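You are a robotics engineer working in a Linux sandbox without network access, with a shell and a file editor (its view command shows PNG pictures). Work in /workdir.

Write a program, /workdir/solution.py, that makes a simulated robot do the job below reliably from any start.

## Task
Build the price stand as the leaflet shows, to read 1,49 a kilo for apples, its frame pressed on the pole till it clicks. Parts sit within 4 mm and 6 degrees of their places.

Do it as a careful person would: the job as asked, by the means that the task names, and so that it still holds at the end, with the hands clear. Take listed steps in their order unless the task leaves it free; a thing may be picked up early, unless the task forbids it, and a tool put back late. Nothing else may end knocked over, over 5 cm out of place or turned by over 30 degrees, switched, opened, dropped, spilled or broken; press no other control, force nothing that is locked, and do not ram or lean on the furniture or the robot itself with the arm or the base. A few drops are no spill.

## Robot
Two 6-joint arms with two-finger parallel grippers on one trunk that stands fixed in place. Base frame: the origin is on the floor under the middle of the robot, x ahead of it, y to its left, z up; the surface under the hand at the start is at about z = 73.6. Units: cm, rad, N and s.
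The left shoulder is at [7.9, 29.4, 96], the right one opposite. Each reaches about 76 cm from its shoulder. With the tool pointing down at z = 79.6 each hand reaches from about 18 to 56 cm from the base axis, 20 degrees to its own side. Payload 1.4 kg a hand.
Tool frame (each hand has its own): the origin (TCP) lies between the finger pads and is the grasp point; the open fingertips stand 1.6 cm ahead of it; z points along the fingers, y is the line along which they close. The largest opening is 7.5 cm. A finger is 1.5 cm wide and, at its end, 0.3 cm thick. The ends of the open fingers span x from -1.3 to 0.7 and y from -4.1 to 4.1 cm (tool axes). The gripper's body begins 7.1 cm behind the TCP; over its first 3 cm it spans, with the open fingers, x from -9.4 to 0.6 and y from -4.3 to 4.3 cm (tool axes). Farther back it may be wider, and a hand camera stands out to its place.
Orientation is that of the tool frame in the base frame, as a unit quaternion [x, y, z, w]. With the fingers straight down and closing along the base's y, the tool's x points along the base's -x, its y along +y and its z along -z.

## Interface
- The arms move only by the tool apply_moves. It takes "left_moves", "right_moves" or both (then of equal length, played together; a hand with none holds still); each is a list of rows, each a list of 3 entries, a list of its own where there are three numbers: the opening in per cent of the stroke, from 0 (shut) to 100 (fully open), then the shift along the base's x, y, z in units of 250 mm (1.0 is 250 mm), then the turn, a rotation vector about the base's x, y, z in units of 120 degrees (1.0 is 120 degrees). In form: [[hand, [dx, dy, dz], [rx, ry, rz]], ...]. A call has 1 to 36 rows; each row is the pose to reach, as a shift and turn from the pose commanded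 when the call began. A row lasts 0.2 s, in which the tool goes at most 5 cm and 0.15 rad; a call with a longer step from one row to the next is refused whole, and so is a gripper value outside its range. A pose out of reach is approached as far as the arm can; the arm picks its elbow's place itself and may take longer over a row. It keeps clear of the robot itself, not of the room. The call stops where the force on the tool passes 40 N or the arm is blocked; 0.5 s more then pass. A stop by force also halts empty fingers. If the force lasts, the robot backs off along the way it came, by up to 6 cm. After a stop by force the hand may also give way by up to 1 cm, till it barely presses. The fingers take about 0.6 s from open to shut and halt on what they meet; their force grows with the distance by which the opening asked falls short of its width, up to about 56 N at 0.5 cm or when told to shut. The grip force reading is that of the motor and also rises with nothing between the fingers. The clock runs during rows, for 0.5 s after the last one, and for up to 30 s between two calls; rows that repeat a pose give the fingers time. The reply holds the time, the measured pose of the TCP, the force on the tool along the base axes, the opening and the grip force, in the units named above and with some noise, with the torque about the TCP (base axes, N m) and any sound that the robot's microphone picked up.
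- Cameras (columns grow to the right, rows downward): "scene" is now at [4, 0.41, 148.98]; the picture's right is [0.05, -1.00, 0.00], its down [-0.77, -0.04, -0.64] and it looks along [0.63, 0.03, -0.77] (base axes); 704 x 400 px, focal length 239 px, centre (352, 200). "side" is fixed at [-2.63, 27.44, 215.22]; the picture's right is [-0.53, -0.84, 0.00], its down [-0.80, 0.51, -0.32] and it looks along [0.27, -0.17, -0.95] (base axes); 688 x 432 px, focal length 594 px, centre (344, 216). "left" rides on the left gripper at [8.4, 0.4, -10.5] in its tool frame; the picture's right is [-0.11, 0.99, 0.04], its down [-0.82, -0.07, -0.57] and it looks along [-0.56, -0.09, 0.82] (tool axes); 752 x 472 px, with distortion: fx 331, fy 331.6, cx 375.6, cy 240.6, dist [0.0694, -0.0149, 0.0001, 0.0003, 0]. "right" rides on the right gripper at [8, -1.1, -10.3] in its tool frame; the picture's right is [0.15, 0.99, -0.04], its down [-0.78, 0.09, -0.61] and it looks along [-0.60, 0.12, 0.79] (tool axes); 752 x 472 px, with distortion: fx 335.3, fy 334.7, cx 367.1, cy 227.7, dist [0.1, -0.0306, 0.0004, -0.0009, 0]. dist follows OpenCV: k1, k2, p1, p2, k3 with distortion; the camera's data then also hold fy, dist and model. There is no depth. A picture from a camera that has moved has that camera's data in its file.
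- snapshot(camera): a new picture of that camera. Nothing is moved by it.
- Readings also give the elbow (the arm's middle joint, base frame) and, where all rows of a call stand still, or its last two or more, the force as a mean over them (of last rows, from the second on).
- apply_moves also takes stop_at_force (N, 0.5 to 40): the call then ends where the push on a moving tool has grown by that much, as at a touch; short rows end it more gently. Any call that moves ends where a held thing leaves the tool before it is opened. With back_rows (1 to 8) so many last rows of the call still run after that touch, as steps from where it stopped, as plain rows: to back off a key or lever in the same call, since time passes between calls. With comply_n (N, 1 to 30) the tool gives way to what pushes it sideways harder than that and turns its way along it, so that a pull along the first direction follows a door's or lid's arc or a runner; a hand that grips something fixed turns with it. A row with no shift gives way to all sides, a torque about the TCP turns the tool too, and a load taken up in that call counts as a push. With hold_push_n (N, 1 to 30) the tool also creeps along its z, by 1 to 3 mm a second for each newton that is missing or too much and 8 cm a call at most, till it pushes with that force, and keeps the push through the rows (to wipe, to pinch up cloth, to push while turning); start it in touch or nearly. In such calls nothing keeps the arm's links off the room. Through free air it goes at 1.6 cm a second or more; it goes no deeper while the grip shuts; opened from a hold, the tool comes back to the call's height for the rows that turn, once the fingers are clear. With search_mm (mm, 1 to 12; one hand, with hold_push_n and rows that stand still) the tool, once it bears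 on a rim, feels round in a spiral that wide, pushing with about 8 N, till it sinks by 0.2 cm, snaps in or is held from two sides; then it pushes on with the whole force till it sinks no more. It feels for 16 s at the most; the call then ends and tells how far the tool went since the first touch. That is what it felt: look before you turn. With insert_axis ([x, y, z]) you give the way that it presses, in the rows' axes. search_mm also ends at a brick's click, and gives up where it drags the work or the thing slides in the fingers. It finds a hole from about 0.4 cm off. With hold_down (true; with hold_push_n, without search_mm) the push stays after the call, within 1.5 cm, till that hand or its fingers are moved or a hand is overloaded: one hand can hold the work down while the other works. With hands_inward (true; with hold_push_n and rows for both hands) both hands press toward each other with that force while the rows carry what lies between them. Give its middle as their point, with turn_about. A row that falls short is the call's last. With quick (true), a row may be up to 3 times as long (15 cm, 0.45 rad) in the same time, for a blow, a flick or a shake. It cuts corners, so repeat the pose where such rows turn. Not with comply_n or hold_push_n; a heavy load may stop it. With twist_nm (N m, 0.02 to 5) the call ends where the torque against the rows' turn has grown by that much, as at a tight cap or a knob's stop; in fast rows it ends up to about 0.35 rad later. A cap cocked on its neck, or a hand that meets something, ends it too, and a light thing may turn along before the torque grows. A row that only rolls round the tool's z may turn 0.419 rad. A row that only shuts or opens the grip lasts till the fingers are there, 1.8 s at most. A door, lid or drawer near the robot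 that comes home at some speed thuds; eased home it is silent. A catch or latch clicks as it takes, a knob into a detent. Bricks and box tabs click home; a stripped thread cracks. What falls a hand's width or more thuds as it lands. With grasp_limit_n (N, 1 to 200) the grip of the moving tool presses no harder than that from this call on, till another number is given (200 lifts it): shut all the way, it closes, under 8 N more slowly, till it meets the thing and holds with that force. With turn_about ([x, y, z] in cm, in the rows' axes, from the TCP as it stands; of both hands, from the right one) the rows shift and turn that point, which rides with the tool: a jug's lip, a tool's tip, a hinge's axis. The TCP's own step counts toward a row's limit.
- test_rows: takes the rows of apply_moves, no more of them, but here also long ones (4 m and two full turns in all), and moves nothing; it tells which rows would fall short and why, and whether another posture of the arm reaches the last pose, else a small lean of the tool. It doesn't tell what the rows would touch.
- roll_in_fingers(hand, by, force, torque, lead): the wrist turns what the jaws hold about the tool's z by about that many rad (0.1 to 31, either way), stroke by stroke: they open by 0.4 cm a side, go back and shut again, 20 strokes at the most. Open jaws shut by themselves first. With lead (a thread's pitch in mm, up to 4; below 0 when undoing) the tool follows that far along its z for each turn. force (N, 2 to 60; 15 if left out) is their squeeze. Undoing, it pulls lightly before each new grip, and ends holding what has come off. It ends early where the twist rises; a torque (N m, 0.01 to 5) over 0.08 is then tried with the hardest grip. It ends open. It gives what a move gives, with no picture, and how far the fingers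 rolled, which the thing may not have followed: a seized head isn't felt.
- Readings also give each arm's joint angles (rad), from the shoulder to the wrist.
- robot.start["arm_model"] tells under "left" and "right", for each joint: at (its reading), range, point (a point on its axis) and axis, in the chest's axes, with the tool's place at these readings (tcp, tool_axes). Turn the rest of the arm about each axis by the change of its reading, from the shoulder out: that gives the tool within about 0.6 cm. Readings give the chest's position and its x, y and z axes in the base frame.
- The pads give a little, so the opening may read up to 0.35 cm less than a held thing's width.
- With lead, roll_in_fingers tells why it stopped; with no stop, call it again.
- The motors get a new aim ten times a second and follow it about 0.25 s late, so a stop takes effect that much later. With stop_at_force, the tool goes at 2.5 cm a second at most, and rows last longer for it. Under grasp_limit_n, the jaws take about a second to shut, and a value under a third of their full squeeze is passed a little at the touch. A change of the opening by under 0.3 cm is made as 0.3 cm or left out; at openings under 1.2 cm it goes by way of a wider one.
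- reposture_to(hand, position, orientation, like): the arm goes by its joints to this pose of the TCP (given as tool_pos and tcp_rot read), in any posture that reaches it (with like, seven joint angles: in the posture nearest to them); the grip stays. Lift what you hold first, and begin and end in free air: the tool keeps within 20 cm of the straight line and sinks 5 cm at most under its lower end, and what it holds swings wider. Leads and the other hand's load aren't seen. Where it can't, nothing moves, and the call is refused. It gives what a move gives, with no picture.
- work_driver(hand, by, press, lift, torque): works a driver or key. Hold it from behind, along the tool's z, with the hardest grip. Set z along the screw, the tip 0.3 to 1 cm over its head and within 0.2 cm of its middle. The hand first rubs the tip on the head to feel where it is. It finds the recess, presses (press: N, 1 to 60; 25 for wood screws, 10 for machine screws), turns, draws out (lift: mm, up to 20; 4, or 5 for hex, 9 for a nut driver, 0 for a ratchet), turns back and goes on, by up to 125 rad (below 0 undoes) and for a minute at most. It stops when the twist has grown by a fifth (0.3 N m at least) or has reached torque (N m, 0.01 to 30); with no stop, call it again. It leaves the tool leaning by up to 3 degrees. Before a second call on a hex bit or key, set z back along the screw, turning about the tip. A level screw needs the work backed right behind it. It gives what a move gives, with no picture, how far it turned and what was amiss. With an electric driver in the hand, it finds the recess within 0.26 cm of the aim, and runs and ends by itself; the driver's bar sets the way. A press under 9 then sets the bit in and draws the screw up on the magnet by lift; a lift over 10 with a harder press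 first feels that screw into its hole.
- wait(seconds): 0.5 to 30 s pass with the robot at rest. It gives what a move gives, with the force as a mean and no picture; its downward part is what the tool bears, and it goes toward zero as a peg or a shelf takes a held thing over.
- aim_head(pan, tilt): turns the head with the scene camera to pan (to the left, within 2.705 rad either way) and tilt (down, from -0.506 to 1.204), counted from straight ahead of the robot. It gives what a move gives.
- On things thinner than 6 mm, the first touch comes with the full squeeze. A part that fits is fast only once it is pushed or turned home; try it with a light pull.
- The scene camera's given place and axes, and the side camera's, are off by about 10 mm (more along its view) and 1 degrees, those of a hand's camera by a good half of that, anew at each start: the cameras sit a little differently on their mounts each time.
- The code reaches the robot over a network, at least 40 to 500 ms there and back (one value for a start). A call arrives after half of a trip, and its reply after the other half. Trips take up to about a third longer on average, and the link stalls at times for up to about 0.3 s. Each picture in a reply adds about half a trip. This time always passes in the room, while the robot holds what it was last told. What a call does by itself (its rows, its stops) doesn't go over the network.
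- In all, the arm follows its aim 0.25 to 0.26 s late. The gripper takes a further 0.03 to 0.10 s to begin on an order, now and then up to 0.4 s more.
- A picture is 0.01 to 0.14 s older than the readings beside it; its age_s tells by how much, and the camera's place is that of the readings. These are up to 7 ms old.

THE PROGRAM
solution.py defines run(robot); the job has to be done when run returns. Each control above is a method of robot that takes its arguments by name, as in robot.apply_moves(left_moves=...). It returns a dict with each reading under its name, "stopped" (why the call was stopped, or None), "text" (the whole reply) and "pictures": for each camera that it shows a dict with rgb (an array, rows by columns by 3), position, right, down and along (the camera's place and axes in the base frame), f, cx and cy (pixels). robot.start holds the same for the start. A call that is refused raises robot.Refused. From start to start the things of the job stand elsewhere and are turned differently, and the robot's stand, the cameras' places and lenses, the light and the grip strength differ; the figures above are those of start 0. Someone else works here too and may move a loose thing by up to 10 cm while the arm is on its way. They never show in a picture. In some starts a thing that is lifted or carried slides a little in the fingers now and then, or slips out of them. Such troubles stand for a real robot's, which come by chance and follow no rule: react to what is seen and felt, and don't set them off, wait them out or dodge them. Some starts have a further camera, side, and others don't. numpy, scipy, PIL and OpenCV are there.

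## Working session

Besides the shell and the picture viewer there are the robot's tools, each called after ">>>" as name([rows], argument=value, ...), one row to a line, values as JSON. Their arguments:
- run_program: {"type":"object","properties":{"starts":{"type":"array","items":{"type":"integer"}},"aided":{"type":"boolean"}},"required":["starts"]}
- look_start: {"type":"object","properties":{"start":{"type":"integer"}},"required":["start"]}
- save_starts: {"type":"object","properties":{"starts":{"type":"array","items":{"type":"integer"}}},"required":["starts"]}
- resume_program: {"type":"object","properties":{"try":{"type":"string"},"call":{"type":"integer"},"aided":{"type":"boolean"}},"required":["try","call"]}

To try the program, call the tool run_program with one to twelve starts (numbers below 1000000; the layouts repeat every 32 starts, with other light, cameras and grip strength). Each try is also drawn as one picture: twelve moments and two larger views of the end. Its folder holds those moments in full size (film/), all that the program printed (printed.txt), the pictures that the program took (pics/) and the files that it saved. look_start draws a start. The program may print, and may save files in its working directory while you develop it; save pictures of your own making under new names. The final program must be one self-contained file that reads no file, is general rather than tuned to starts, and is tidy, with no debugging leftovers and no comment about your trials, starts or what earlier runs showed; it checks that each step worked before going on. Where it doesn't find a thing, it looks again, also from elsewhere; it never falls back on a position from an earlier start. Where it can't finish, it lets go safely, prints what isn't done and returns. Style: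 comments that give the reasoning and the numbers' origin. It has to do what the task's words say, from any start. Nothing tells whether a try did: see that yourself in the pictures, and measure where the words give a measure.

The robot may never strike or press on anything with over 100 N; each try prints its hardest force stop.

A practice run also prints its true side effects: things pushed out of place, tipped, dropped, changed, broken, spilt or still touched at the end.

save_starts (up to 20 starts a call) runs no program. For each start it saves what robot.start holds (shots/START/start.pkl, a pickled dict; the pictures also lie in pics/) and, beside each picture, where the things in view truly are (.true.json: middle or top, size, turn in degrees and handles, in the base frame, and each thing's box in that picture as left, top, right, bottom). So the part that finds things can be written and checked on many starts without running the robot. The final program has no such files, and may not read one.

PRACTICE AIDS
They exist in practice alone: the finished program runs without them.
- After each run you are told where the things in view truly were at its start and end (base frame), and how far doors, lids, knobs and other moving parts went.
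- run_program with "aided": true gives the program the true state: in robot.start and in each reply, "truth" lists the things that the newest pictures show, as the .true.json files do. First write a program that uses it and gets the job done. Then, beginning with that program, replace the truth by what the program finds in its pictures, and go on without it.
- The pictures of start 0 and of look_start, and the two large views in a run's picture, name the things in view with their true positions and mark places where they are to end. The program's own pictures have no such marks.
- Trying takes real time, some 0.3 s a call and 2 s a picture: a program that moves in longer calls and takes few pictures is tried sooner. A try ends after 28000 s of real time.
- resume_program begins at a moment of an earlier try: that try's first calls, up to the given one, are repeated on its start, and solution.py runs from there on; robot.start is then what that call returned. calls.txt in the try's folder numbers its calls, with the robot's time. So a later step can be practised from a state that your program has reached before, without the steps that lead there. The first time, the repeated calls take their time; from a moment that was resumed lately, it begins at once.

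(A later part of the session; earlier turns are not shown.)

```bash
cd /workdir && cat src/h_job.py
```

```text
# ------------------------------------------------------------------- the job

SEATED = (0.03, 0.03, 0.03, 0.02, 0.02, 0.025)
ENTERED = (0.04, 0.04, 0.6, 0.02, 0.02, 0.025)
ROUND = np.array([(1, 0, 0), (0, 1, 0), (-1, 0, 0), (0, -1, 0), (1, 0, 0), (0, 0, 0)])


class Job(Hands):
    """The leaflet's steps."""

    def seats(self, name):
        """A part's seats on its parent. The pole and the foot are square, so only
        the frame decides which way the stand faces."""
        seats = self.world.at(*JOINTS[name].seat) @ QUARTERS
        if name == "frame":
            return seats[[np.argmin(apart(self.world.poses["pole"] @ seats, self.station)[1])]]
        return seats if name == "pole" else seats[:1]

    def effort(self, station):
        """The cost of the whole job with the stand at a station, by a dry run."""
        world, total, self.station = self.world, 0, station
        saved = dict(world.poses), dict(world.rests)
        world.poses["foot"] = station
        for name, joint in list(JOINTS.items())[1:]:
            goals = world.poses[joint.parent] @ self.seats(name)
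            total += (self.plan(name, Grasps(world, kind_of(name)), goals, tries=6) or [30])[0]
            world.poses[name], world.rests[name] = goals[0], (joint.parent, SEATED, None)
        world.poses, world.rests = saved
        return total

    def rough_effort(self, stations):
        """The same for many stations at once, by the arms' reach alone."""
        world, total, seats = self.world, 0, {"table": stations[:, None, None]}

        def least(arm, costs):
            """Over some of the cheaper grasps, and the four ways round of a square part."""
            i = self.rng.permutation(np.flatnonzero(costs <= costs.min() + 5))[:48 // len(turns)]
            slack = np.min([arm.joints(seats[name] @ turns @ M @ grasps.tool[i])[1] for M in ways], axis=0)
            return np.min(costs[i] + np.where(slack > 0, 2 / (0.5 + abs(slack)), np.inf), axis=(1, 2))

        for name, joint in JOINTS.items():
            seats[name], grasps = seats[joint.parent] @ world.at(*joint.seat), Grasps(world, kind_of(name))
            turns = rz(np.arange(4 if name in ("foot", "pole") else 1)[:, None] * np.pi / 2)
            ways, costs = (np.eye(4), HOVER @ joint.poses(world.scale)[0]), []
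            for arm in self.arms:
                picks = self.pick_costs(arm, name, grasps)
                costs += [least(arm, picks), picks.min() + HANDOVER + least(arm.other, 3 * grasps.cost)]
            total += np.min(costs, axis=0).clip(0, 30)
        return total

    def choose_station(self):
        """Where to build: a free spot, well on the table, that the parts get to
        with little strain and few changes of hands. Near the middle, the idle hand
        can look on best."""
        world, others = self.world, [n for n in self.world.poses if n != "foot"]
        x, y, yaw = grid(range(28, 51, 2), range(-36, 37, 2), rad(range(-145, 0, 20)))
        stations = shift(x, y, world.table) @ rz(yaw)
        foot, frame = placed(stations, world.balls("foot")), placed(stations, world.balls("frame", shift(0, 0, 5))[::3])
        room = world.room(np.hstack([foot, frame]), only=others)
        jut = np.maximum(0.5 - self.inland(foot), 0)
        free, cost = (room > 1.5) & (jut < 2.5), np.full(len(x), np.inf)
        extra = 0.12 * np.hypot(x - 33, y) + abs(yaw + rad(45)) + 5 / np.maximum(room, 1) + 3 * jut
        if free.any():
            cost[free] = extra[free] + self.rough_effort(stations[free])
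        tried = [(self.effort(M) + 1, 1, M) for M in world.poses["foot"] @ QUARTERS
                 if -2.2 < yaw_of(M) < 0 and not self.holder("foot")]
        while len(tried) < 10 and np.isfinite(cost.min()):
            i = np.argmin(cost)
            tried.append((self.effort(stations[i]) + extra[i], extra[i], stations[i]))
            # What the rough count has missed at this station, it will have at similar ones.
            distance = np.hypot(x - x[i], y - y[i]) / 15 + 2 * abs(yaw - yaw[i])
            cost += np.where(distance < 0.3, np.inf, np.clip(tried[-1][0] + 2 - cost[i], 0, 8) * np.exp(-distance ** 2))
        if not tried:
            raise Trouble("there is no room for the stand")
        # The heavy foot comes down a centimetre or two beside its aim. A good station bears that.
        tried = [(np.mean([self.effort(shift(*1.3 * side) @ M) for side in ROUND[:4]]) + extra, M)
                 for _, extra, M in sorted(tried, key=FIRST)[:3]]
        self.station = min(tried, key=FIRST)[1]

    def place_foot(self):
        world = self.world
        self.choose_station()
        goals = self.station @ QUARTERS
        distance, angle = apart(goals, self.place("foot"))
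        if not self.holder("foot") and np.any((distance < 1) & (angle < 0.1)):
            return
        arm = self.fetch("foot", goals)
        goal = goals[np.argmin(self.hold_costs(arm, goals))]
        self.reach(arm, shift(0, 0, LIFT["foot"]) @ goal @ inv(arm.in_hand))
        self.look([arm], ["foot"], ["foot"])
        arm.trace([shift(0, 0, z) @ world.level(self.place("foot")) @ inv(arm.in_hand) for z in (1.5, -0.8)], 0.5)
        world.move("foot", world.level(self.place("foot")))
        world.rests["foot"] = ("table", ON_TABLE, None)
        self.release(arm, 3)
        self.look([arm], ["foot"], ["foot"])

    def onlookers(self, arm, name, seat):
        """The hands that watch a part go in. The working hand's own camera sees a
        flat part edge-on and can mistake one wall for the next, so the other one
        looks on obliquely, best from the front."""
        def merit(direction):
            x, y, z = direction @ seat[:3, :3]
            return -abs(abs(y) - 0.6) - abs(z - 0.5) - 0.15 * y

        half, _, height = self.world.shape(name).hi.max(0)
        points = apply(seat @ self.world.at(0, 0, JOINTS[name].depth), np.transpose(grid([-half, 0, half], [0], [-4, 1, height])))
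        watching = self.face(arm.other, points, merit, (23, 28, 33, 38), self.world.company("foot") + [name],
                             busy=arm.joints(seat @ inv(arm.in_hand))[0])
        return [arm, arm.other] if watching else [arm]

    def insert(self, name):
        world, joint = self.world, JOINTS[name]
        seats = self.seats(name)
        arm = self.fetch(name, world.poses[joint.parent] @ seats)
        seat = seats[np.argmin(self.hold_costs(arm, world.poses[joint.parent] @ seats))]
        marks, way, peg = world.company("foot") + [name], joint.poses(world.scale), joint.way is SPIRAL
        home = 0.5 if kind_of(name) == "tile" else -0.4     # a tile drops its last bit: the fingers don't fit into its pocket

        def tool(M):
            return world.poses[joint.parent] @ seat @ M @ inv(arm.in_hand)

        def offset():
            return (inv(world.poses[joint.parent] @ seat) @ self.place(name))[:3, 3]

        def watch():
            before = arm.in_hand
            self.look(eyes, marks, [name, joint.parent])
            if apart(before, arm.in_hand)[1] > 0.2:     # too much for the way as it was planned
                raise Trouble(f"the {name} has turned in the fingers")
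            self.note("off", twist(inv(world.poses[joint.parent] @ seat) @ self.place(name)))

        def down():
            return "snap" in arm.heard or offset()[2] < home + 1.4

        def enter(way, limit):
            """One try to get the part into its opening and down. Beside its opening
            it would be 0.7 cm off or more; the cameras may err by `limit`."""
            watch()
            arm.line(tool(way[0]), step=0.5)
            watch()
            arm.settle(tool(way[0]), vec(0.12, 0.12, 0.35, 0.025, 0.025, 0.015), arm.in_hand)
            against = shift(*-0.25 * peg * arm.skid())
            arm.trace([tool(way[1]), *against @ tool(way[2:-1]), tool(way[-1])], 0.2)
            if "snap" in arm.heard:
                return True
            watch()
            x, y, z = offset()
            self.note("try", len(eyes), np.round([x, y, z - joint.depth * world.scale], 2))
            if abs(x) > limit + 0.15 or abs(y) > limit or z > joint.depth * world.scale - 0.45:
                return False
            arm.trace([tool(shift(0, 0, max(z, home))), tool(shift(0, 0, home))], 0.3)
            if not down():      # askew, it wedges; rocking by 3 degrees frees it
                self.note("try", "rock")
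                arm.trace([tool(turn(0.05 * side * [peg, 1, 0], joint.depth * UP) @ shift(0, 0, home)) for side in ROUND], 0.3)
            return down()

        self.reach(arm, tool(HOVER @ way[0]))
        self.note("mark", name)
        eyes, bias = self.onlookers(arm, name, world.poses[joint.parent] @ seat), np.zeros(3)
        for limit in (0.33, 0.4, 0.45, 0.5):
            if enter(shift(*bias) @ way, limit):
                break
            bias -= 0.25 * peg * offset() * [1, 1, 0]       # or it would miss the same way again
            arm.trace([shift(0, 0, way[0][2, 3] + 1 - offset()[2]) @ arm.tool], 0.4)
        else:
            raise Trouble(f"the {name} doesn't go in")
        for force in (12, 17, 22, 27, 32) if name == "frame" else ():
            if "snap" not in arm.heard:
                arm.press(force)
                self.note("try", force)
        if name == "frame" and "snap" not in arm.heard:
            raise Trouble("the frame doesn't click")
        world.move(name, self.place(name))
        world.rests[name] = (joint.parent, ENTERED, seat)
        self.release(arm, 1.2)
        self.verify(eyes, [name])

    def verify(self, eyes, names):
        """Looks whether parts that were let go sit on their seats."""
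        world = self.world
        for name in names:
            parent, _, seat = world.rests[name]
            world.move(name, world.poses[parent] @ seat)
            # The click vouches for the frame's height.
            world.rests[name] = (parent, SEATED if name == "frame" else ENTERED, seat)
        self.look(eyes, world.company("foot"), names)
        for name in names:
            parent, _, seat = world.rests[name]
            height = (inv(world.poses[parent] @ seat) @ world.poses[name])[2, 3]
            self.note("height", height)
            if height > 0.35:
                raise Trouble(f"the {name} sits {height:.1f} cm too high")
            world.rests[name] = (parent, SEATED, seat)

    def inspect(self, names):
        """With the hands clear, looks at the stand from its front. Gives those of
        the parts that are not on their seats or don't read as they should, the
        latter with their reading."""
        world, amiss = self.world, {}
        points = apply(world.poses["foot"] @ rz(yaw_of(self.station) - yaw_of(world.poses["foot"])),
                       np.transpose(grid([-9, 0, 9], [0], [5, 14, 23])))
        front = unit(apply(world.poses["frame"] if world.rests["frame"][0] == "pole" else self.station, [0, -90, 40]) - points.mean(0))
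        arm = next((arm for arm in self.arms[::-1]
                    if self.face(arm, points, lambda u: 3 * u @ front, (26, 31, 36), world.company("foot"))), None)
        if arm is None:
            raise Trouble("no hand gets to look at the stand")
        for name in names:
            label = None
            try:
                self.verify([arm], [name])
                label = kind_of(name) in ("tile", "card") and self.figure({arm.side: arm.view}, arm.side, name)
                if label and label not in name + " apples":
                    raise Trouble(f"the {name} reads as \"{label}\"")
            except Trouble as trouble:
                print("Check:", trouble)
                amiss[name] = label
        return amiss

    def withdraw(self):
        """Takes both arms away from the things, an empty hand along its fingers
        and a full one upward, and notes where a part has left its hand."""
        def feel(arm):
            if arm.held:
                arm.send([arm.aim])     # the fingers go on shutting
                if arm.width < 0.6 * arm.firm - 0.02:
                    self.world.settle(arm.held, self.world.level(self.place(arm.held)))
                    arm.held, arm.load = None, 0

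        def clear(arm):
            if self.room(arm, arm.q) < 2:
                arm.trace([shift(0, 0, 5) @ arm.tool if arm.held else arm.tool @ BACK], 0.6)

        def rest(arm):
            self.park(arm)
            arm.opening = 0 if arm.held else STROKE     # shut, the fingers hide more from the camera

        for arm in self.arms:
            feel(arm)
        # Twice, since one arm may be in the other's way.
        for arm, move in itertools.product(2 * sorted(self.arms, key=lambda arm: bool(arm.held)), (clear, rest)):
            try:
                move(arm)
            except Trouble:
                feel(arm)

    def recover(self, name):
        """After a trouble: stands back and sees where things are now. Tells whether
        the part is in its place after all."""
        self.choice, self.failures = [], self.failures + self.choice
        self.withdraw()
        arm = self.holder(name)
        if arm and name != "card":      # that one would fall flat, and can't be picked up then
            arm.setbacks += 1
            if arm.setbacks > 2:        # most likely it isn't held as it should be
                self.put_down(arm)
        views = self.overview()
        for plate in PLATES:
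            if not self.holder(plate):
                self.seek(views, "scene", plate, 14) or self.seek(views, "scene", plate, *ANYWHERE)
        if self.holder(name) or name in ("foot", "check"):
            return False
        amiss = {name: None} if self.world.rests[name][2] is None else self.inspect([name])
        if amiss and amiss[name] != "back":
            self.seek(views, "scene", name, 25)
            self.find(name, self.world.middle(name))
        return not amiss

    def put_down(self, arm):
        """Leaves what a hand holds on a free spot of the table, as low as it can."""
        world, name = self.world, arm.held
        x, y, yaw, pitch = grid(range(30, 56, 4), range(-44, 45, 4), rad(range(0, 360, 45)), rad([-45, 0, 45]))
        tools = shift(x, y, 0) @ rz(yaw) @ DOWN @ ry(pitch)
        tools = tools[self.inland(placed(tools, world.balls(name, arm.in_hand))) > 10]      # it may topple and roll
        heights = placed(tools, world.balls(name, arm.in_hand))[..., 2]
        tools[:, 2, 3] = world.table + 4 - np.minimum(heights.min(1), -2)
        q, slack = arm.joints(tools)
        i = np.argmax(np.minimum(np.minimum(self.room(arm, q), slack), 2.5) - 0.1 * np.ptp(heights, axis=1))
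        self.go(arm, q[i])
        arm.trace([shift(0, 0, -4) @ tools[i]], 0.5)
        world.settle(name, self.place(name))
        self.release(arm, 3)
        self.park(arm)

    def step(self, name, attempt):
        """Does one step. Gives the steps that turn out to need doing again."""
        self.daring = 0.5 * min(attempt, 2)
        if name == "survey":
            self.withdraw()
            self.survey(attempt)
        elif attempt and self.recover(name):
            pass
        elif name == "foot":
            self.place_foot()
        elif name == "check":
            self.withdraw()
            amiss = list(self.inspect(list(JOINTS)[3:]))
            return amiss + ["check"] * bool(amiss)
        else:
            self.insert(name)
        return []

    def build(self):
        steps, attempts = ["survey", *JOINTS, "check"], collections.Counter()
        while steps and attempts[steps[0]] < 9:
            name = steps[0]
            self.note("=====", name)
            try:
                steps = self.step(name, attempts[name]) + steps[1:]
            except Exception as trouble:    # also a refused call, or a fit that has nothing to go on
                print(f"Trouble with the {name}: {trouble}")
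            attempts[name] += 1
        print("Not done: " + ", ".join(steps) if steps else "The price stand is built.")
        for arm in self.arms:
            with contextlib.suppress(Trouble, ValueError, self.robot.Refused):
                self.withdraw()
                if arm.held:
                    self.put_down(arm)


def run(robot):
    Job(robot).build()
```

```bash
cd /workdir && cat src/f_survey.py
```

```text
# ------------------------------------------------------------ finding things

def ramp(x, a, b):
    return np.clip((x - a) / (b - a), 0, 1)


def tints(view, camera, table):
    """Soft masks of the things' colours. They are judged by log ratios against
    the table's own colour, which cancels the light's and the camera's cast."""
    x, y = grid(range(22, 84, 2), range(-44, 45, 2))
    local = apply(inv(camera), np.c_[x, y, np.full(len(x), table)])
    shown = (local[:, 2] > 1) & view.usable(view.project(local))
    shown &= (x < 60) | (np.cumsum(shown) <= 40)    # the far part, where the leaflet stands, only if need be
    if not shown.any():
        raise Trouble("the picture doesn't show the table")
    colours = np.array(sorted(view.sample(view.rgb, view.project(local[None, shown]))[0].astype(float), key=sum))
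    # Things and fingers cover up to half of these points, and all are darker.
    top = np.median(colours[int(0.6 * len(colours)):], axis=0)
    r, g, b = np.log((cv2.GaussianBlur(view.rgb, (0, 0), 0.8) + 4.0) / (top + 4)).astype(np.float32).transpose(2, 0, 1)
    light, neutral = (r + g + b) / 3, ramp(np.maximum(abs(r - g), g - b), 0.25, 0.12)
    return {"dark": neutral * ramp(light, -0.35, -0.6), "pale": neutral * ramp(light, -0.9, -0.6),
            "grey": neutral * ramp(b - r, 0.04, 0.11) * ramp(light, -0.7, -0.45),
            "wood": ramp(r - b, 0.1, 0.22) * ramp(r - g, -0.1, 0),
            "yellow": ramp((r - b) * (1 + 0.6 * ramp(g, -0.2, -0.05)), 0.55, 0.85),      # paler where the light falls on it
            "green": ramp(g - r, 0.08, 0.2) * ramp(g - b, -0.1, 0), "red": r - g, "light": light,
            "print": ramp(cv2.GaussianBlur(neutral * abs(light - cv2.GaussianBlur(light, (0, 0), 3)), (0, 0), 5), 0.02, 0.08)}


def find_brink(view, camera, table):
    """The table's near edge as x at y = 0 and a slope: the farthest line along most
    of which the top gives way to something darker, be it the robot's platform."""
    light, y = tints(view, camera, table)["light"], np.arange(-30, 31)
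    lines = np.transpose(grid(np.arange(15, 40, 0.25), np.arange(-0.25, 0.25, 0.01)))
    x = lines[:, :1] + lines[:, 1:] * y
    top, beyond = (view.sample(light, view.project(apply(inv(camera), shift(x + dx, y, table)[..., :3, 3]))) for dx in (0.6, -0.3))
    share = np.mean((top > -0.25) & (beyond < top - 0.1), axis=1)
    return lines[np.argmax(share + 0.3 * lines[:, 0] * (share > min(0.65, 0.8 * share.max())))]


# What a thing shows from afar: one or two rectangles as tint, middle and half sides.
PATCHES = {
    "foot": [("dark", (0, 0, 0.8), (6.5, 6.5, 0))],
    "board": [("wood", (0, 0, 1), (13.5, 6, 0)), ("green", (*CARD_HOLDER, 8), (9, 0, 4))],
    "rack": [("wood", (0, 0, 1), (10.5, 6, 0)), *[("yellow", (*slot, 4.9), (2, 0, 1.9)) for slot in SLOTS]],
    "leaflet": [("print", (0, 0, 14), (21, 0, 14))],
    "frame": [("grey", (0, 0, 4.7), (9.45, 0, 2.7)), ("grey", (0, 0, 1), (1, 0, 1))],
    "pole": [("dark", (0, 0, 7.8), (0.5, 0, 0.8)), ("pale", (0, 0, 4.5), (0.7, 0, 2.5))],
    "tile": [("yellow", (0, 0, 2.9), (2, 0, 2.9))],
    "card": [("green", (0, 0, 6.25), (9, 0, 6.25))],
}
# How it can rest: its turns about x and its own z in degrees, and its origin's height.
STANCES = {"foot": [(0, 0, 0)], "board": [(0, 0, 0)], "rack": [(0, 0, 0)], "leaflet": [(-19, 0, 0)],
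           "frame": [(90, 0, 1.3), (-90, 0, 1.3)], "pole": [(0, 0, 0), (90, 0, 0.7)],
           "tile": [(0, 0, 0), (90, 0, 0.2)], "card": [(0, 0, 0), (90, 0, 0.2)]}
# A tile that was dropped may also lean on a slot's wall or stand on its side.
FALLEN = [(65, 0, 0.2), (90, 32, 1.2), (90, 90, 2)]
# Where to look first for the parts that have a holder.
HOLDERS = {"card": ("board", CARD_HOLDER), "pole": ("board", POLE_HOLDER),
           **{f"tile {k + 1}": ("rack", slot) for k, slot in enumerate(SLOTS)}}
# Into how many equal turns about z its shape falls.
SYMMETRY = {"foot": 4, "pole": 4, "rack": 2, "tile": 2, "card": 2}
# The tiles' red figures as far as they show above the rack, in cells of 2.5 by 3 mm.
FIGURES = dict(zip(("one", "four", "nine", "kilo", "six", "seven"), np.reshape([c == "#" for c in "".join("""
    .......... .......... .......... .......... .......... ..........
    ...##..... ...#####.. ...####... ....##.... ..######.. .########.
    .####..... ...#####.. ..######.. ...###.... ..#######. .########.
    .####..... ...#####.. .###..###. ...###.... .###..###. .....####.
    ..###..... ..######.. .###..###. ....##.... .###...... .....###..
    ..###..... ..##.###.. .###..###. .......... .###...... .....###..
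    ..###..... ..##.###.. .###..###. .......... .#######.. ....###...
    ..###..... .###.###.. .########. .......... .########. ....###...
    ..###..... .##..###.. ..#######. ..#....... .###..###. ...####...
    ..###..... .##..###.. ......###. ..##.###.. .###..###. ...###....
    ..###..... .########. ......###. ..##.###.. .###..###. ...###....
    ..###..##. .########. .###..###. ..##.#.#.. ..##..##.. ..####....
    """.split())], (12, 6, 10)).swapaxes(0, 1).reshape(6, -1)))
ANYWHERE = 62, (48, 0)      # radius and middle of the table's part within reach


class Survey(Rig):
    """Finding things by their colours first and then by their edges."""

    def paint(self, fit, v, name):
        """A function that rates poses of a thing by the colours in a view. Where
        known things or the fingers may hide it, the colour counts half."""
        world, view, camera = self.world, fit.views[v], fit.poses[v]
        masks, kind = tints(view, camera, world.table), kind_of(name)
        covered, taken = 1 - view.free, np.zeros_like(view.free)
        corners = [(taken, apply(arm.tool, piece * [1, s, 1])) for arm in self.arms if arm.side == v
                   for piece in finger_corners(arm.width) + [HAND_CORNERS] for s in (1, -1)]
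        for other in set(world.poses) - {name}:
            alike = PATCHES[kind_of(other)][0][0] == PATCHES[kind][0][0] or other == "leaflet"
            corners += [(taken if alike else covered, apply(world.poses[other], np.transpose(grid(*box.reshape(3, 2)))))
                        for box in np.array(BOXES[kind_of(other)])[:, :6] * world.size(other)]
        for image, points in corners:
            cv2.fillConvexPoly(image, cv2.convexHull(view.project(apply(inv(camera), points)).astype(np.int32)), 1)

        def look_up(mask, poses, points):
            pixels = view.project(apply(inv(camera) @ poses, points * world.size(name)))
            x, y = np.moveaxis(np.clip(pixels + 0.5, 0, [view.width - 1, view.height - 1]).astype(int), -1, 0)
            return mask[y, x].mean(-1)

        def rate(poses, middle_only=False):
            scores = []
            for tint, middle, half in PATCHES[kind]:
                plain = masks[tint] * (1 - taken) * view.free
                if middle_only:
                    return look_up(plain, poses, middle + np.transpose(grid(*[np.unique([-h, 0, h]) * 0.6 for h in half])))
                steps = np.transpose(grid(*[np.linspace(-1, 1, 5 if h > 2 or not scores else 3) if h else [0] for h in half]))
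                rim = steps[abs(steps).max(1) == 1] * (half + min(0.3 + 0.1 * max(half), 1.3) * np.ones(3))
                scores.append(look_up(np.maximum(plain, 0.5 * (covered | taken)), poses, middle + 0.85 * steps * half)
                              - 0.6 * look_up(plain, poses, middle + rim))
            return 0.6 * scores[0] + 0.4 * np.mean(scores[1:] or scores, axis=0)

        return rate

    def guesses(self, fit, v, name, around, radius):
        """The likeliest distinct poses of a thing within a radius, by colour."""
        world, kind, rate = self.world, kind_of(name), self.paint(fit, v, name)
        step = 0.4 if kind in ("pole", "tile") else 1
        x, y = grid(*[np.arange(c - radius, c + radius, step) for c in around[:2]])
        spots = shift(x, y, world.table)[(self.inland(np.c_[x, y][:, None]) > -2) & (np.hypot(x - around[0], y - around[1]) < radius)]
        if len(STANCES[kind]) > 1:
            spots[:, 2, 3] = world.ground(spots[:, :3, 3])
        chosen, corners = [], np.transpose(grid(*world.hull(name)[0].reshape(3, 2))) + UP
        for angle, roll, height in STANCES[kind] + FALLEN * (kind == "tile" and name in JOINTS):
            stance = world.at(0, 0, height) @ rx(rad(angle)) @ rz(rad(roll))
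            stance = shift(*-apply(stance, world.size(name) * vec(*PATCHES[kind][0][1]))[:2], 0) @ stance
            share = rate(spots @ rz(-np.pi / 2) @ stance, True)
            likely = spots[np.argsort(-share)[:np.clip(np.sum(share > 0.2), 1, 1500)]]
            yaws = rad(np.arange(0, 360 / (SYMMETRY.get(kind, 1) if angle == 0 else 1), 7.5))
            yaws = yaws[np.sin(yaws) < -0.5] if kind == "leaflet" else yaws     # it is read from the front
            poses = (likely[:, None] @ rz(yaws) @ stance).reshape(-1, 4, 4)
            score, points = rate(poses), apply(poses, corners)
            if kind == "pole" and angle:    # its shaft may have the table's colour, so edges have to tell how it lies
                best, shape = np.argsort(-score)[:4000], world.shape(name)
                score[best] += fit.views[v].support(inv(fit.poses[v]) @ poses[best], shape.points, shape.tangents).mean(1)
            for _ in range(6 // len(STANCES[kind])):
                i = np.argmax(score)
                chosen.append(poses[i])
                score[norm(points - points[i], axis=2).max(1) < 4 * step] = 0
        if kind == "frame":     # it can only stand on the board's peg
            chosen += list(world.poses["board"] @ world.at(*PEG, 1) @ QUARTERS[::2])
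        return chosen, rate

    def seek(self, views, v, name, radius, around=None):
        """Looks for a thing by its colour in one of the views and fits its edges in
        all of them. A thing that is found is put into the world."""
        world, kind, found = self.world, kind_of(name), []
        fit = self.scene([], views, without=world.family(name), margin=0.1)
        guesses, rate = self.guesses(fit, v, name, world.middle(name) if around is None else around, radius)
        rates = [rate] + [self.paint(fit, "scene", name) for other in views if v != other == "scene"]
        before = world.poses.get(name)
        for M in guesses + [before] * (before is not None):
            if rate(M[None])[0] < 0.3:
                continue
            twins = M @ rz(2 * np.pi * np.arange(4) / SYMMETRY.get(kind, 1))
            M, fit.ties = twins[np.argmin(apart(twins, rz(-np.pi / 2) if before is None else before)[1])], []
            fit.add_body(name, world.shape(name), M)
            for rider in world.family(name)[1:]:
                fit.add_body(rider, world.shape(rider), M @ inv(before) @ world.poses[rider], on=name)
            fit.tie("base", name, (1, 0.5, 1, 0.07, 0.12, 0.07) if lying(M) else (1, 1, 0.1, 0.02, 0.02, 0.15))
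            for camera in views:
                fit.tie("base", camera, READING / 50)
            fit.solve((4, 3, 2))
            M = best_of(fit, [{}] + [{name: other} for other in self.alternatives(fit, name, 2)], (3, 2)).poses[name]
            colour, (edges, count) = np.mean([rate(M[None])[0] for rate in rates]), fit.quality()
            self.note(name, M, colour, edges)
            # The frame on its peg stands before the card, and only its edges tell it from that.
            shows = max(rate(M[None], True)[0] for rate in rates) > 0.15 or kind == "frame" and not lying(M) and edges > 0.55
            if shows and colour > 0.3 and edges > 0.2 and colour + edges > 0.8:
                # Edges tell less if few show or if they are seen from afar, but the frame
                # has many. And most likely a part is still where it was thought to be.
                trust = (2 if kind == "frame" else 0.7 if v == "scene" else 1.5) * count / (count + 10)
                moved = 0 if before is None or name in PLATES else np.minimum(apart(M, before), 1).sum()
                found.append((colour + trust * edges - 0.12 * moved, M))
        if found:
            # One view tells the distance poorly, but nothing lies under the table.
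            M = max(found, key=FIRST)[1]
            sight, sunk = (fit.poses[v] - M)[:3, 3], world.table - world.balls(name, M, 0)[:, 2].min()
            world.settle(name, shift(*max(sunk - 0.1, 0) * sight / sight[2]) @ M if lying(M) else M)
        return bool(found)

    def note(self, *a):
        pass

    def overview(self, pan=0.1):
        """A picture of the whole table from the head."""
        self.robot.aim_head(pan=pan, tilt=0.95)
        picture = self.robot.snapshot(camera="scene")["pictures"]["scene"]
        self.head = camera_pose(picture)
        return {"scene": View(picture)}

    def merge(self, views, names):
        """Fits things and cameras together. Pictures leave the size and the place
        of the whole open; those follow from where the cameras and the table
        should be."""
        for _ in range(4):
            old, fit = self.world, self.scene(names, views).solve((5, 3, 2))
            read = {"scene": self.head, **{arm.side: forward(arm.side, arm.q) @ arm.mount for arm in self.arms}}
            rows = [vec(0, 0, 1, old.table, TABLE) / 0.6, vec(0, 0, 0, 1, 1) / 0.06]
            for v in views:
                rows += list(np.c_[np.eye(3), fit.poses[v][:3, 3], read[v][:3, 3]] / (1.5 if v == "scene" else vec([0.8], [0.8], [0.4])))
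            *offset, growth = np.linalg.lstsq(np.array(rows)[:, :4], np.array(rows)[:, 4], rcond=None)[0]
            poses = {n: pose(M[:3, :3], growth * M[:3, 3] + offset) for n, M in fit.poses.items()}
            self.world = World(old.scale * growth, growth * old.table + offset[2], old.poses, old.rests)
            self.world.update({name: poses[name] for name in names})
            self.head_error = inv(self.head) @ poses["scene"]
            for arm in self.arms:
                if arm.side in views:
                    arm.seen_at(poses[arm.side], True)

    def close_up(self, name, spot, direction):
        """A picture of the spot where a part is sought, by the nearer hand that gets
        there, from about that direction. The plates show where its camera truly is."""
        for arm in sorted(self.arms, key=lambda arm: norm(SHOULDER[arm.side] - spot)):
            self.park(arm.other)
            if self.face(arm, spot + 3 * np.r_[np.eye(3), -np.eye(3)[:2]], lambda u: 3 * u @ unit(direction), (20, 25, 30), [name]):
                self.sees([arm], PLATES)
                return {arm.side: arm.view}, arm.side
        raise Trouble("no hand gets to look there")

    def figure(self, views, v, name):
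        """Reads a tile or the card and turns its pose the right way round. Gives
        the figure, "apples" or "back", or None where the view is too poor."""
        world, view, camera = self.world, views[v], self.scene([], views).poses[v]
        masks = {"any": 1, **tints(view, camera, world.table)}
        squarely = unit(world.middle(name) - camera[:3, 3]) @ world.poses[name][:3, 1]
        M = world.poses[name] @ rz(np.pi * (squarely < 0))
        ways = [M] + [M @ turn([0, np.pi, 0], world.shape(name).middle)] * int(lying(M))     # lying, it has no up

        def on_face(way, x, z):
            return apply(way, np.stack(np.atleast_2d(x, 0 * x - 0.2, z), axis=-1) * world.scale)

        def sample(tint, way, x, z):
            return view.sample(masks[tint] * view.free, view.project(apply(inv(camera), on_face(way, x, z))))

        if abs(squarely) < 0.25:
            return None
        if name == "card":
            # The front is green between the apples and the words, the back white.
            strip = grid(np.arange(-8, 8.5), np.arange(7, 12.1, 0.5))
            shows = np.mean(sample("any", M, *strip) * ~world.hidden(camera[:3, 3], on_face(M, *strip)[0], [name]))
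            green = sample("green", M, *strip).mean() / max(shows, 0.4)
            label = "apples" if green > 0.3 else "back" if green < 0.1 and shows > 0.4 else None
        else:
            z, x = grid(5.15 - 0.3 * np.arange(12), 0.25 * np.arange(-4.5, 5))
            dx, dz = grid(*[np.linspace(-0.3, 0.3, 7)] * 2)
            reds = [sample("red", way, x + dx[:, None], z + dz[:, None]) for way in ways]
            # Print varies by over 0.15, and the right figure correlates by over 0.8.
            # A back only has a small dark mark near its top.
            if np.median(reds[0].std(1)) < 0.08:
                least, spot = 0, grid(np.arange(-1, 1, 0.1), np.arange(3.6, 5.2, 0.1))
                readings = [(np.ptp(sample("light", way, *spot)), "back", k) for k, way in enumerate(ways)]
            else:
                # A nine that has fallen is not to be taken for the six.
                least, readings = 0.72, [(np.corrcoef(cells, red)[0, 1:].max(), label, k) for k, red in enumerate(reds)
                                         for label, cells in FIGURES.items() if (label, name) != ("six", "tile nine") or not lying(M)]
            (second, _, _), (best, label, k) = sorted([(-1, "", 0)] + readings)[-2:]
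            plain = np.mean([sample(tint, M, x, z) for tint in ("yellow", "wood")]) > 0.72     # a gleam pales it
            if best < max(least, second + 0.1) or not (plain or best > 0.85 and label != "back"):
                return None
            M = ways[k]
        world.poses[name] = M @ rz(np.pi * (label == "back"))
        return label

    def read_tiles(self, views, v):
        """Names the tiles after their figures. One that is turned away is looked
        at from behind, unless it is the only one left."""
        world = self.world
        labels = {name: None for name in world.poses if kind_of(name) == "tile"}
        for attempt in range(6):
            for name in labels:
                if labels[name] not in FIGURES:
                    labels[name] = self.figure(views, v, name) or labels[name]
            twice = {label for label in FIGURES if list(labels.values()).count(label) > 1}
            labels = {name: None if label in twice else label for name, label in labels.items()}
            unread = sorted((name for name in labels if labels[name] not in FIGURES), key=lambda n: world.middle(n)[0])
            left = set(FIGURES) - set(labels.values())
            if len(left) == len(unread) == 1 and labels[unread[0]]:
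                labels[unread.pop()] = left.pop()
            if not unread or not any("tile " + label in JOINTS for label in left):
                break
            name = unread[attempt % len(unread)]
            views, v = self.close_up(name, world.middle(name) + 2 * UP, world.poses[name][:3, :3] @ [self.rng.normal(0, 0.2), -1, 0.6])
            self.seek(views, v, name, 3)
        for name, label in labels.items():
            if label in FIGURES:
                world.poses["tile " + label], world.rests["tile " + label] = world.poses.pop(name), world.rests.pop(name)
        for name in set(JOINTS) - set(world.poses) - {"frame"}:
            raise Trouble(f"the {name} can't be told from the others")

    def find(self, name, spot):
        """Looks for a part round a spot with the hands, from a new side each time.
        A tile is only taken for the right one by its figure, unless it lies on it."""
        world, direction = self.world, vec(-0.7, 0, 1)
        for attempt in range(1, 6):
            views, v = self.close_up(name, spot, direction)
            direction = apply(rz(2.0 * attempt), [-0.7, 0, 1])
            if not self.seek(views, v, name, 16, spot):
                continue
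            if kind_of(name) not in ("tile", "card") or name not in JOINTS:
                return
            label, M = self.figure(views, v, name), world.poses[name]
            if f"tile {label}" == name or label == "apples" or label == "back" and (name == "card" or lying(M)):
                return
            if label in FIGURES:
                world.settle("tile " + label, M)
            elif attempt % 2:
                spot, direction = world.middle(name), 0.6 * UP - M[:3, 1] if abs(M[2, 1]) < 0.6 else direction + 2 * UP
        raise Trouble(f"the {name} can't be found")

    def survey(self, attempt):
        """Finds everything: roughly from the head, then closely with both hands."""
        self.world, self.head_error = World(1.0, TABLE), np.eye(4)
        for arm in self.arms:
            arm.forget()
            self.park(arm)
            self.calibrate(arm)
        views = self.overview(0.1 + 0.25 * attempt * (-1) ** attempt)
        self.find_plates(views)
        for name in ("leaflet", "frame"):
            self.seek(views, "scene", name, *ANYWHERE)
        eyes = dict(zip(sorted(("board", "rack"), key=lambda n: -self.world.middle(n)[1]), self.arms))
        for plate, arm in eyes.items():
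            M = self.world.poses[plate]
            front = unit(UP - M[:3, 1] * np.sign(M[0, 1]))
            if not self.face(arm, apply(M, np.transpose(grid([-7, 7], [-4, 4], [4.5]))), lambda u: 3 * u @ front,
                             (29, 33), self.world.poses):
                raise Trouble(f"no hand gets to look at the {plate}")
            self.look([arm], [plate], [plate])
            views[arm.side] = arm.view
        self.find_parts(views, eyes)
        self.brink = find_brink(views["scene"], self.head @ self.head_error, self.world.table)

    def find_plates(self, views):
        """Finds the foot, the board and the rack in the head's picture. The foot's
        plain outline gives the things' size first. The parts are put into their
        holders, as a first guess."""
        for name in PLATES:
            if not self.seek(views, "scene", name, *ANYWHERE):
                raise Trouble(f"the {name} can't be found")
            if name == "foot":
                self.merge(views, [name])
            for part, (plate, spot) in HOLDERS.items():
                if plate == name:
                    self.world.settle(part, self.world.poses[plate] @ self.world.at(*spot, 1))
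            self.seek(views, "scene", name, 5)
        self.merge(views, list(self.world.poses))

    def find_parts(self, views, eyes):
        """Finds the parts in the head's picture and in those of the hand that looks
        at their plate, and tells their fronts from their backs."""
        others, head = [name for name in ("leaflet", "frame") if name in self.world.poses], self.head @ self.head_error
        self.merge(views, PLATES)
        for name in others:
            self.world.move(name, self.head @ self.head_error @ inv(head) @ self.world.poses[name])
            self.seek(views, "scene", name, 6)
        for name, (plate, _) in HOLDERS.items():
            if not any(self.seek(views, eyes[plate].side, name, radius) for radius in (3.5 if plate == "rack" else 7, 16)):
                self.find(name, self.world.middle(name))
        if not self.figure(views, eyes["board"].side, "card"):
            self.find("card", self.world.middle("card"))
        self.read_tiles(views, eyes["rack"].side)
        if "frame" not in others:       # only the card can hide it from the head
            self.find("frame", self.world.middle("card") + [10, 0, 0])
```

```bash
cd /workdir && cat dev/replay.py dev/harness.py dev/quiet.py dev/ed.py dev/build.sh dev/final.py; ls runs/088_start875 | head -30; ls runs/085_start843 | head; ls runs/072_start609 | head
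```

```text
# offline replay of recorded looks
import glob,json,pickle,sys,time,os
for _f in sorted(glob.glob('/workdir/src/*.py')): exec(compile(open(_f).read(),_f,'exec'))
exec(open('/workdir/dev/harness.py').read());Rig.look=_look
def looks(run):
    d=glob.glob(f'/workdir/runs/{run}*')[0];out={};fh=open(d+'/looks.pkl','rb')
    files=sorted((f for f in glob.glob(d+'/pics/*.png') if not f.split('/')[-1].startswith('000_')),key=lambda f:int(f.split('/')[-1].split('_')[0]))
    calls=[int(l.split()[0]) for l in open(d+'/calls.txt') if 'snapshot' in l];pic=dict(zip(calls[::-1],files[::-1]))
    while True:
        try: r=pickle.load(fh)
        except EOFError: break
        out[r[0]+len(r[2])]=(*r,pic)
    old=dict(pic);o=max(range(4),key=lambda o:sum(v in old.get(r[0]+k+1+o,'').split('/')[-1] for r in out.values() for k,v in enumerate(r[2])))
    pic.clear();pic.update({n-o:f for n,f in old.items()})
    return out
class Player:
    Refused=Exception;start={}
    def __init__(s,n,pic): s.n=n;s.pic=pic
    def snapshot(s,camera):
        s.n+=1;f=s.pic[s.n];assert camera in f.split('/')[-1],(camera,f);p=json.load(open(f[:-3]+'json'));p['rgb']=cv2.imread(f)[...,::-1]
        return dict(pictures={camera:p})
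def state(rec):
    n,b,sides,names,focus,kw,pic=rec;g=load(Job,Player(n,pic),b)
    return g,[getattr(g,s) for s in sides],names,focus
def again(rec):
    g,arms,names,focus=state(rec)
    try: g.look(arms,names,focus,**rec[5])
    except Trouble as e: print('TROUBLE',e)
    return g
import json,re,pickle,os,time,glob,traceback
np.set_printoptions(precision=2,suppress=True,linewidth=200)
exec(open('/workdir/dev/bundle.py').read())
exec(open('/workdir/dev/truthworld.py').read())
class Proxy:
    def __init__(s,r,n=0): s.r=r;s.n=n;s.start=r.start;s.Refused=r.Refused;s.truth={t['name']:t for t in r.start.get('truth',[])};s.verbose=False
    def __getattr__(s,k):
        f=getattr(s.r,k)
        def call(**kw):
            s.n+=1
            try: rep=s.rep=f(**kw)
            except s.Refused as e: print(f'   [{s.n}] {k}: NOTE refused',e);s.n-=1;raise
            for t in rep.get('truth') or []: s.truth[t['name']]=t
            t=rep.get('text','')
            odd=[l for l in t.split('\n') if l and not re.match(r"(left|right)(_\w+|_mean force|_joint angles| joints allow a turn about the tool's z of):|chest |head pan|t:|truth|taken|stops so far",l)]
            if rep.get('stopped') or odd: print(f'   [{s.n}] {k}: NOTE',odd)
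            for side in ('left','right'):
                if rep.get(side+'_joint angles',[1]*7)[3]<0.3: print(f'   [{s.n}] {k}: NOTE elbow',side,rep[side+'_joint angles'][3])
            return rep
        return call
def deg(x): return np.r_[x[:3],np.degrees(x[3:])]
_look=Rig.look
def look(self,arms,names,focus=(),**kw):
    before={n:self.place(n) for n in names};e0={a.side:a.tool for a in arms};d=[round(float(a.doubt),2) for a in arms];t=time.time();self.last=None
    with open('looks.pkl','ab') as fh: pickle.dump((self.robot.n,dumps(self),[a.side for a in arms],names,focus,kw),fh)
    try: r=_look(self,arms,names,focus,**kw)
    finally:
        f=self.last
        if f is not None:
            print(f' look[{self.robot.n}] {"+".join(a.side[0] for a in arms)} doubt{d} {time.time()-t:.1f}s S{self.shares}',' '.join(f'{n.split()[-1]}:'+'/'.join(f'{f.quality(n,v)[0]:.2f}' for v in f.views) for n in names),
              *[f'd{a.side[0]}{deg(twist(inv(e0[a.side])@a.tool))}' for a in arms],*[f'd_{n}{deg(twist(inv(before[n])@self.place(n)))}' for n in focus])
            for v in f.views: cv2.imwrite(f'k{self.robot.n:03d}{v[0]}.jpg',draw(f,v,2,True)[...,::-1],[1,88])
    return r
Rig.look=look
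import sys,types
_m=sys.modules['sol']=types.ModuleType('sol')
for _k,_v in list(globals().items()):
    if isinstance(_v,type) and _v.__module__==__name__: _v.__module__='sol';setattr(_m,_k,_v)
def dumps(g):
    r,last,sh=g.robot,getattr(g,'last',None),g.world.shapes;g.robot=g.left.robot=g.right.robot=g.last=g.world.shapes=None
    vs=[a.view for a in g.arms];g.left.view=g.right.view=None
    b=pickle.dumps((r.n,g.__dict__));g.left.view,g.right.view=vs;g.robot=g.left.robot=g.right.robot=r;g.last=last;g.world.shapes=sh
    return b
def save(g,tag):
    open(f'state_{tag}.pkl','wb').write(dumps(g));print(f'== checkpoint {tag} at call {g.robot.n}')
def load(cls,robot,path):
    n,d=pickle.loads(open(path,'rb').read() if isinstance(path,str) else path);g=cls.__new__(cls);g.__dict__=d
    g.robot=g.left.robot=g.right.robot=Proxy(robot,n);g.world.shapes=World(g.world.scale,0).shapes
    g.left.other,g.right.other=g.right,g.left;g.__dict__.setdefault("failures",[]);g.__dict__.setdefault("choice",[])
    for a in g.arms:
        for k,v in dict(sightings=[],foot=np.eye(4),usual=np.eye(4),offsets=np.zeros(6)).items(): a.__dict__.setdefault(k,v)
    for k,(p,s,seat) in g.world.rests.items():
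        for S in (ON_TABLE,ENTERED,SEATED,LYING,STANDING):
            if tuple(s)==S: g.world.rests[k]=(p,S,seat)
    return g
def resume(robot,run,n):
    "state as it was before the look that began after call n"
    fh=open(glob.glob(f'/workdir/runs/{run}*')[0]+'/looks.pkl','rb')
    while True:
        r=pickle.load(fh)
        if r[0]==n: break
    g=load(Job,robot,r[1]);return g,[getattr(g,s) for s in r[2]],r[3],r[4]
_follow=Arm.follow
def follow(self,path,*a):
    q0=self.q.copy();lag=self.lag.copy();r=_follow(self,path,*a)
    with open('moves.pkl','ab') as fh: pickle.dump((self.robot.n,self.side,q0,np.array(path),self.q.copy(),self.aim.copy(),lag,self.held),fh)
    d=deg(twist(inv(forward(self.side,path[-1]))@forward(self.side,self.q)))
    print(f'   mv[{self.robot.n}] {self.side[0]} {sys._getframe(1).f_code.co_name} {apart(forward(self.side,q0),forward(self.side,path[-1]))[0]:.1f} miss',(forward(self.side,self.q)-forward(self.side,path[-1]))[:3,3],'q',np.round(1000*(self.q-path[-1])).astype(int),'F',self.robot.rep[self.side+'_ft_force'],*(['w%.2f'%self.width] if len(path)==1 else []))
    return r
Arm.follow=follow
def states(run):
    fh=open(glob.glob(f'/workdir/runs/{run}*')[0]+'/looks.pkl','rb');out={}
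    while True:
        try: r=pickle.load(fh)
        except EOFError: return out
        out[r[0]]=r
class Nobody:
    Refused=Exception;start={}
def offline(run,n=None):
    S=states(run);g=load(Job,Nobody(),S[max(k for k in S if n is None or k<=n)][1])
    for a in g.arms: a.__dict__.setdefault('load',0)
    return g

def moves(run):
    fh=open(glob.glob(f'/workdir/runs/{run}*')[0]+'/moves.pkl','rb');out=[]
    while True:
        try: out.append(pickle.load(fh))
        except EOFError: return out

def checkpoint(robot,pattern):
    for path in glob.glob(f'/workdir/runs/{pattern}'):
        g=load(Job,robot,path)
        if all(np.abs(a.motors(robot.start)-a.q).max()<0.012 for a in g.arms):
            print(path)
            for a in g.arms: a.reset(robot.start)
            return g

def note(self,*a):
    if a[0]=="mark": return save(self,a[1].split()[-1])
    if len(a)==4 and np.shape(a[1])==(4,4): print('    cand',a[0],a[1][:3,3],'yaw %.0f up %.2f col %.2f edge %.2f'%(np.degrees(yaw_of(a[1])),a[1][2,2],a[2],a[3]))
    else: print(*[deg(x) if np.shape(x)==(6,) else np.round(x,2) if not isinstance(x,str) else x for x in a])
    if a[0]=='=====': save(self,'before_'+a[1].split()[-1]);print('time %.0f'%(time.time()-T0))
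T0=time.time()
Survey.note=note
_seek=Survey.seek
def seek(self,views,v,name,*a):
    t=time.time();r=_seek(self,views,v,name,*a);print(f' seek[{self.robot.n}]',name,v,r,'%.1fs'%(time.time()-t),self.world.rests.get(name,[0])[0])
    if name in('tile 6',) or len(views)==1 and (v!='scene' or 'tile one' in self.world.poses):
        f=self.scene([n for n in self.world.poses if not self.holder(n)],views);f.match(2)
        for k in views: cv2.imwrite(f'k{self.robot.n:03d}s{k[0]}.jpg',draw(f,k,2,True)[...,::-1],[1,88])
    return r
Survey.seek=seek
_figure=Survey.figure
def figure(self,views,v,name):
    r=_figure(self,views,v,name);print(' figure',name,v,r);return r
Survey.figure=figure
def run(robot):
    g=Job(Proxy(robot));g.build();save(g,'end');print('time %.0f'%(time.time()-T0),'calls',g.robot.n)
_run=run
def run(robot):
    out=sys.stdout
    with open('log.txt','w',buffering=1) as sys.stdout:
        try: _run(robot)
        except BaseException: traceback.print_exc(file=sys.stdout);print('CRASH',traceback.format_exc()[-300:],file=out)
    sys.stdout=out
def sub(f,a,b,n=1):
    s=open('/workdir/src/'+f).read();assert a in s,(f,a);open('/workdir/src/'+f,'w').write(s.replace(a,b) if n==0 else s.replace(a,b,n))
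def cut(f,a,b,new):
    "replace from the start of a up to (not including) b"
    s=open('/workdir/src/'+f).read();i=s.index(a);j=s.index(b,i+1) if b else len(s);open('/workdir/src/'+f,'w').write(s[:i]+new+s[j:])
def app(f,t): open('/workdir/src/'+f,'a').write(t)
#!/bin/bash
# build.sh [harness]: solution.py = sources (+ a development harness)
cd /workdir; cat src/*.py $@ > solution.py; python3 -m py_compile solution.py && wc -l solution.py
# the clean solution.py: the sources without the development notes
import glob,re,py_compile
s=''.join(open(f).read() for f in sorted(glob.glob('/workdir/src/*.py')))
s=s.replace('    def note(self, *a):\n        pass\n\n','')
s=''.join(l for l in s.splitlines(True) if not re.match(r'\s*self\.(note\(|last, self\.shares)',l))
s=re.sub(r'\n{4,}','\n\n\n',s).rstrip('\n')+'\n'
assert 'note(' not in s and 'self.last' not in s
open('/workdir/solution.py','w').write(s);py_compile.compile('/workdir/solution.py',doraise=True);print(s.count('\n'),'lines')
calls.txt
film
film.png
k008l.jpg
k010r.jpg
k010sl.jpg
k010sr.jpg
k010ss.jpg
k013l.jpg
k015l.jpg
k017l.jpg
k022l.jpg
k030ss.jpg
k032l.jpg
k034l.jpg
k037l.jpg
k042l.jpg
k044l.jpg
k051l.jpg
k053l.jpg
k055l.jpg
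k058l.jpg
k063l.jpg
k068l.jpg
k068r.jpg
k071l.jpg
k071r.jpg
k077l.jpg
k077r.jpg
k085l.jpg
calls.txt
film
film.png
k008l.jpg
k010r.jpg
k010sl.jpg
k010sr.jpg
k010ss.jpg
k013l.jpg
k015l.jpg
calls.txt
film
film.png
k008l.jpg
k010r.jpg
k010sl.jpg
k010sr.jpg
k010ss.jpg
k014r.jpg
k014sr.jpg
```

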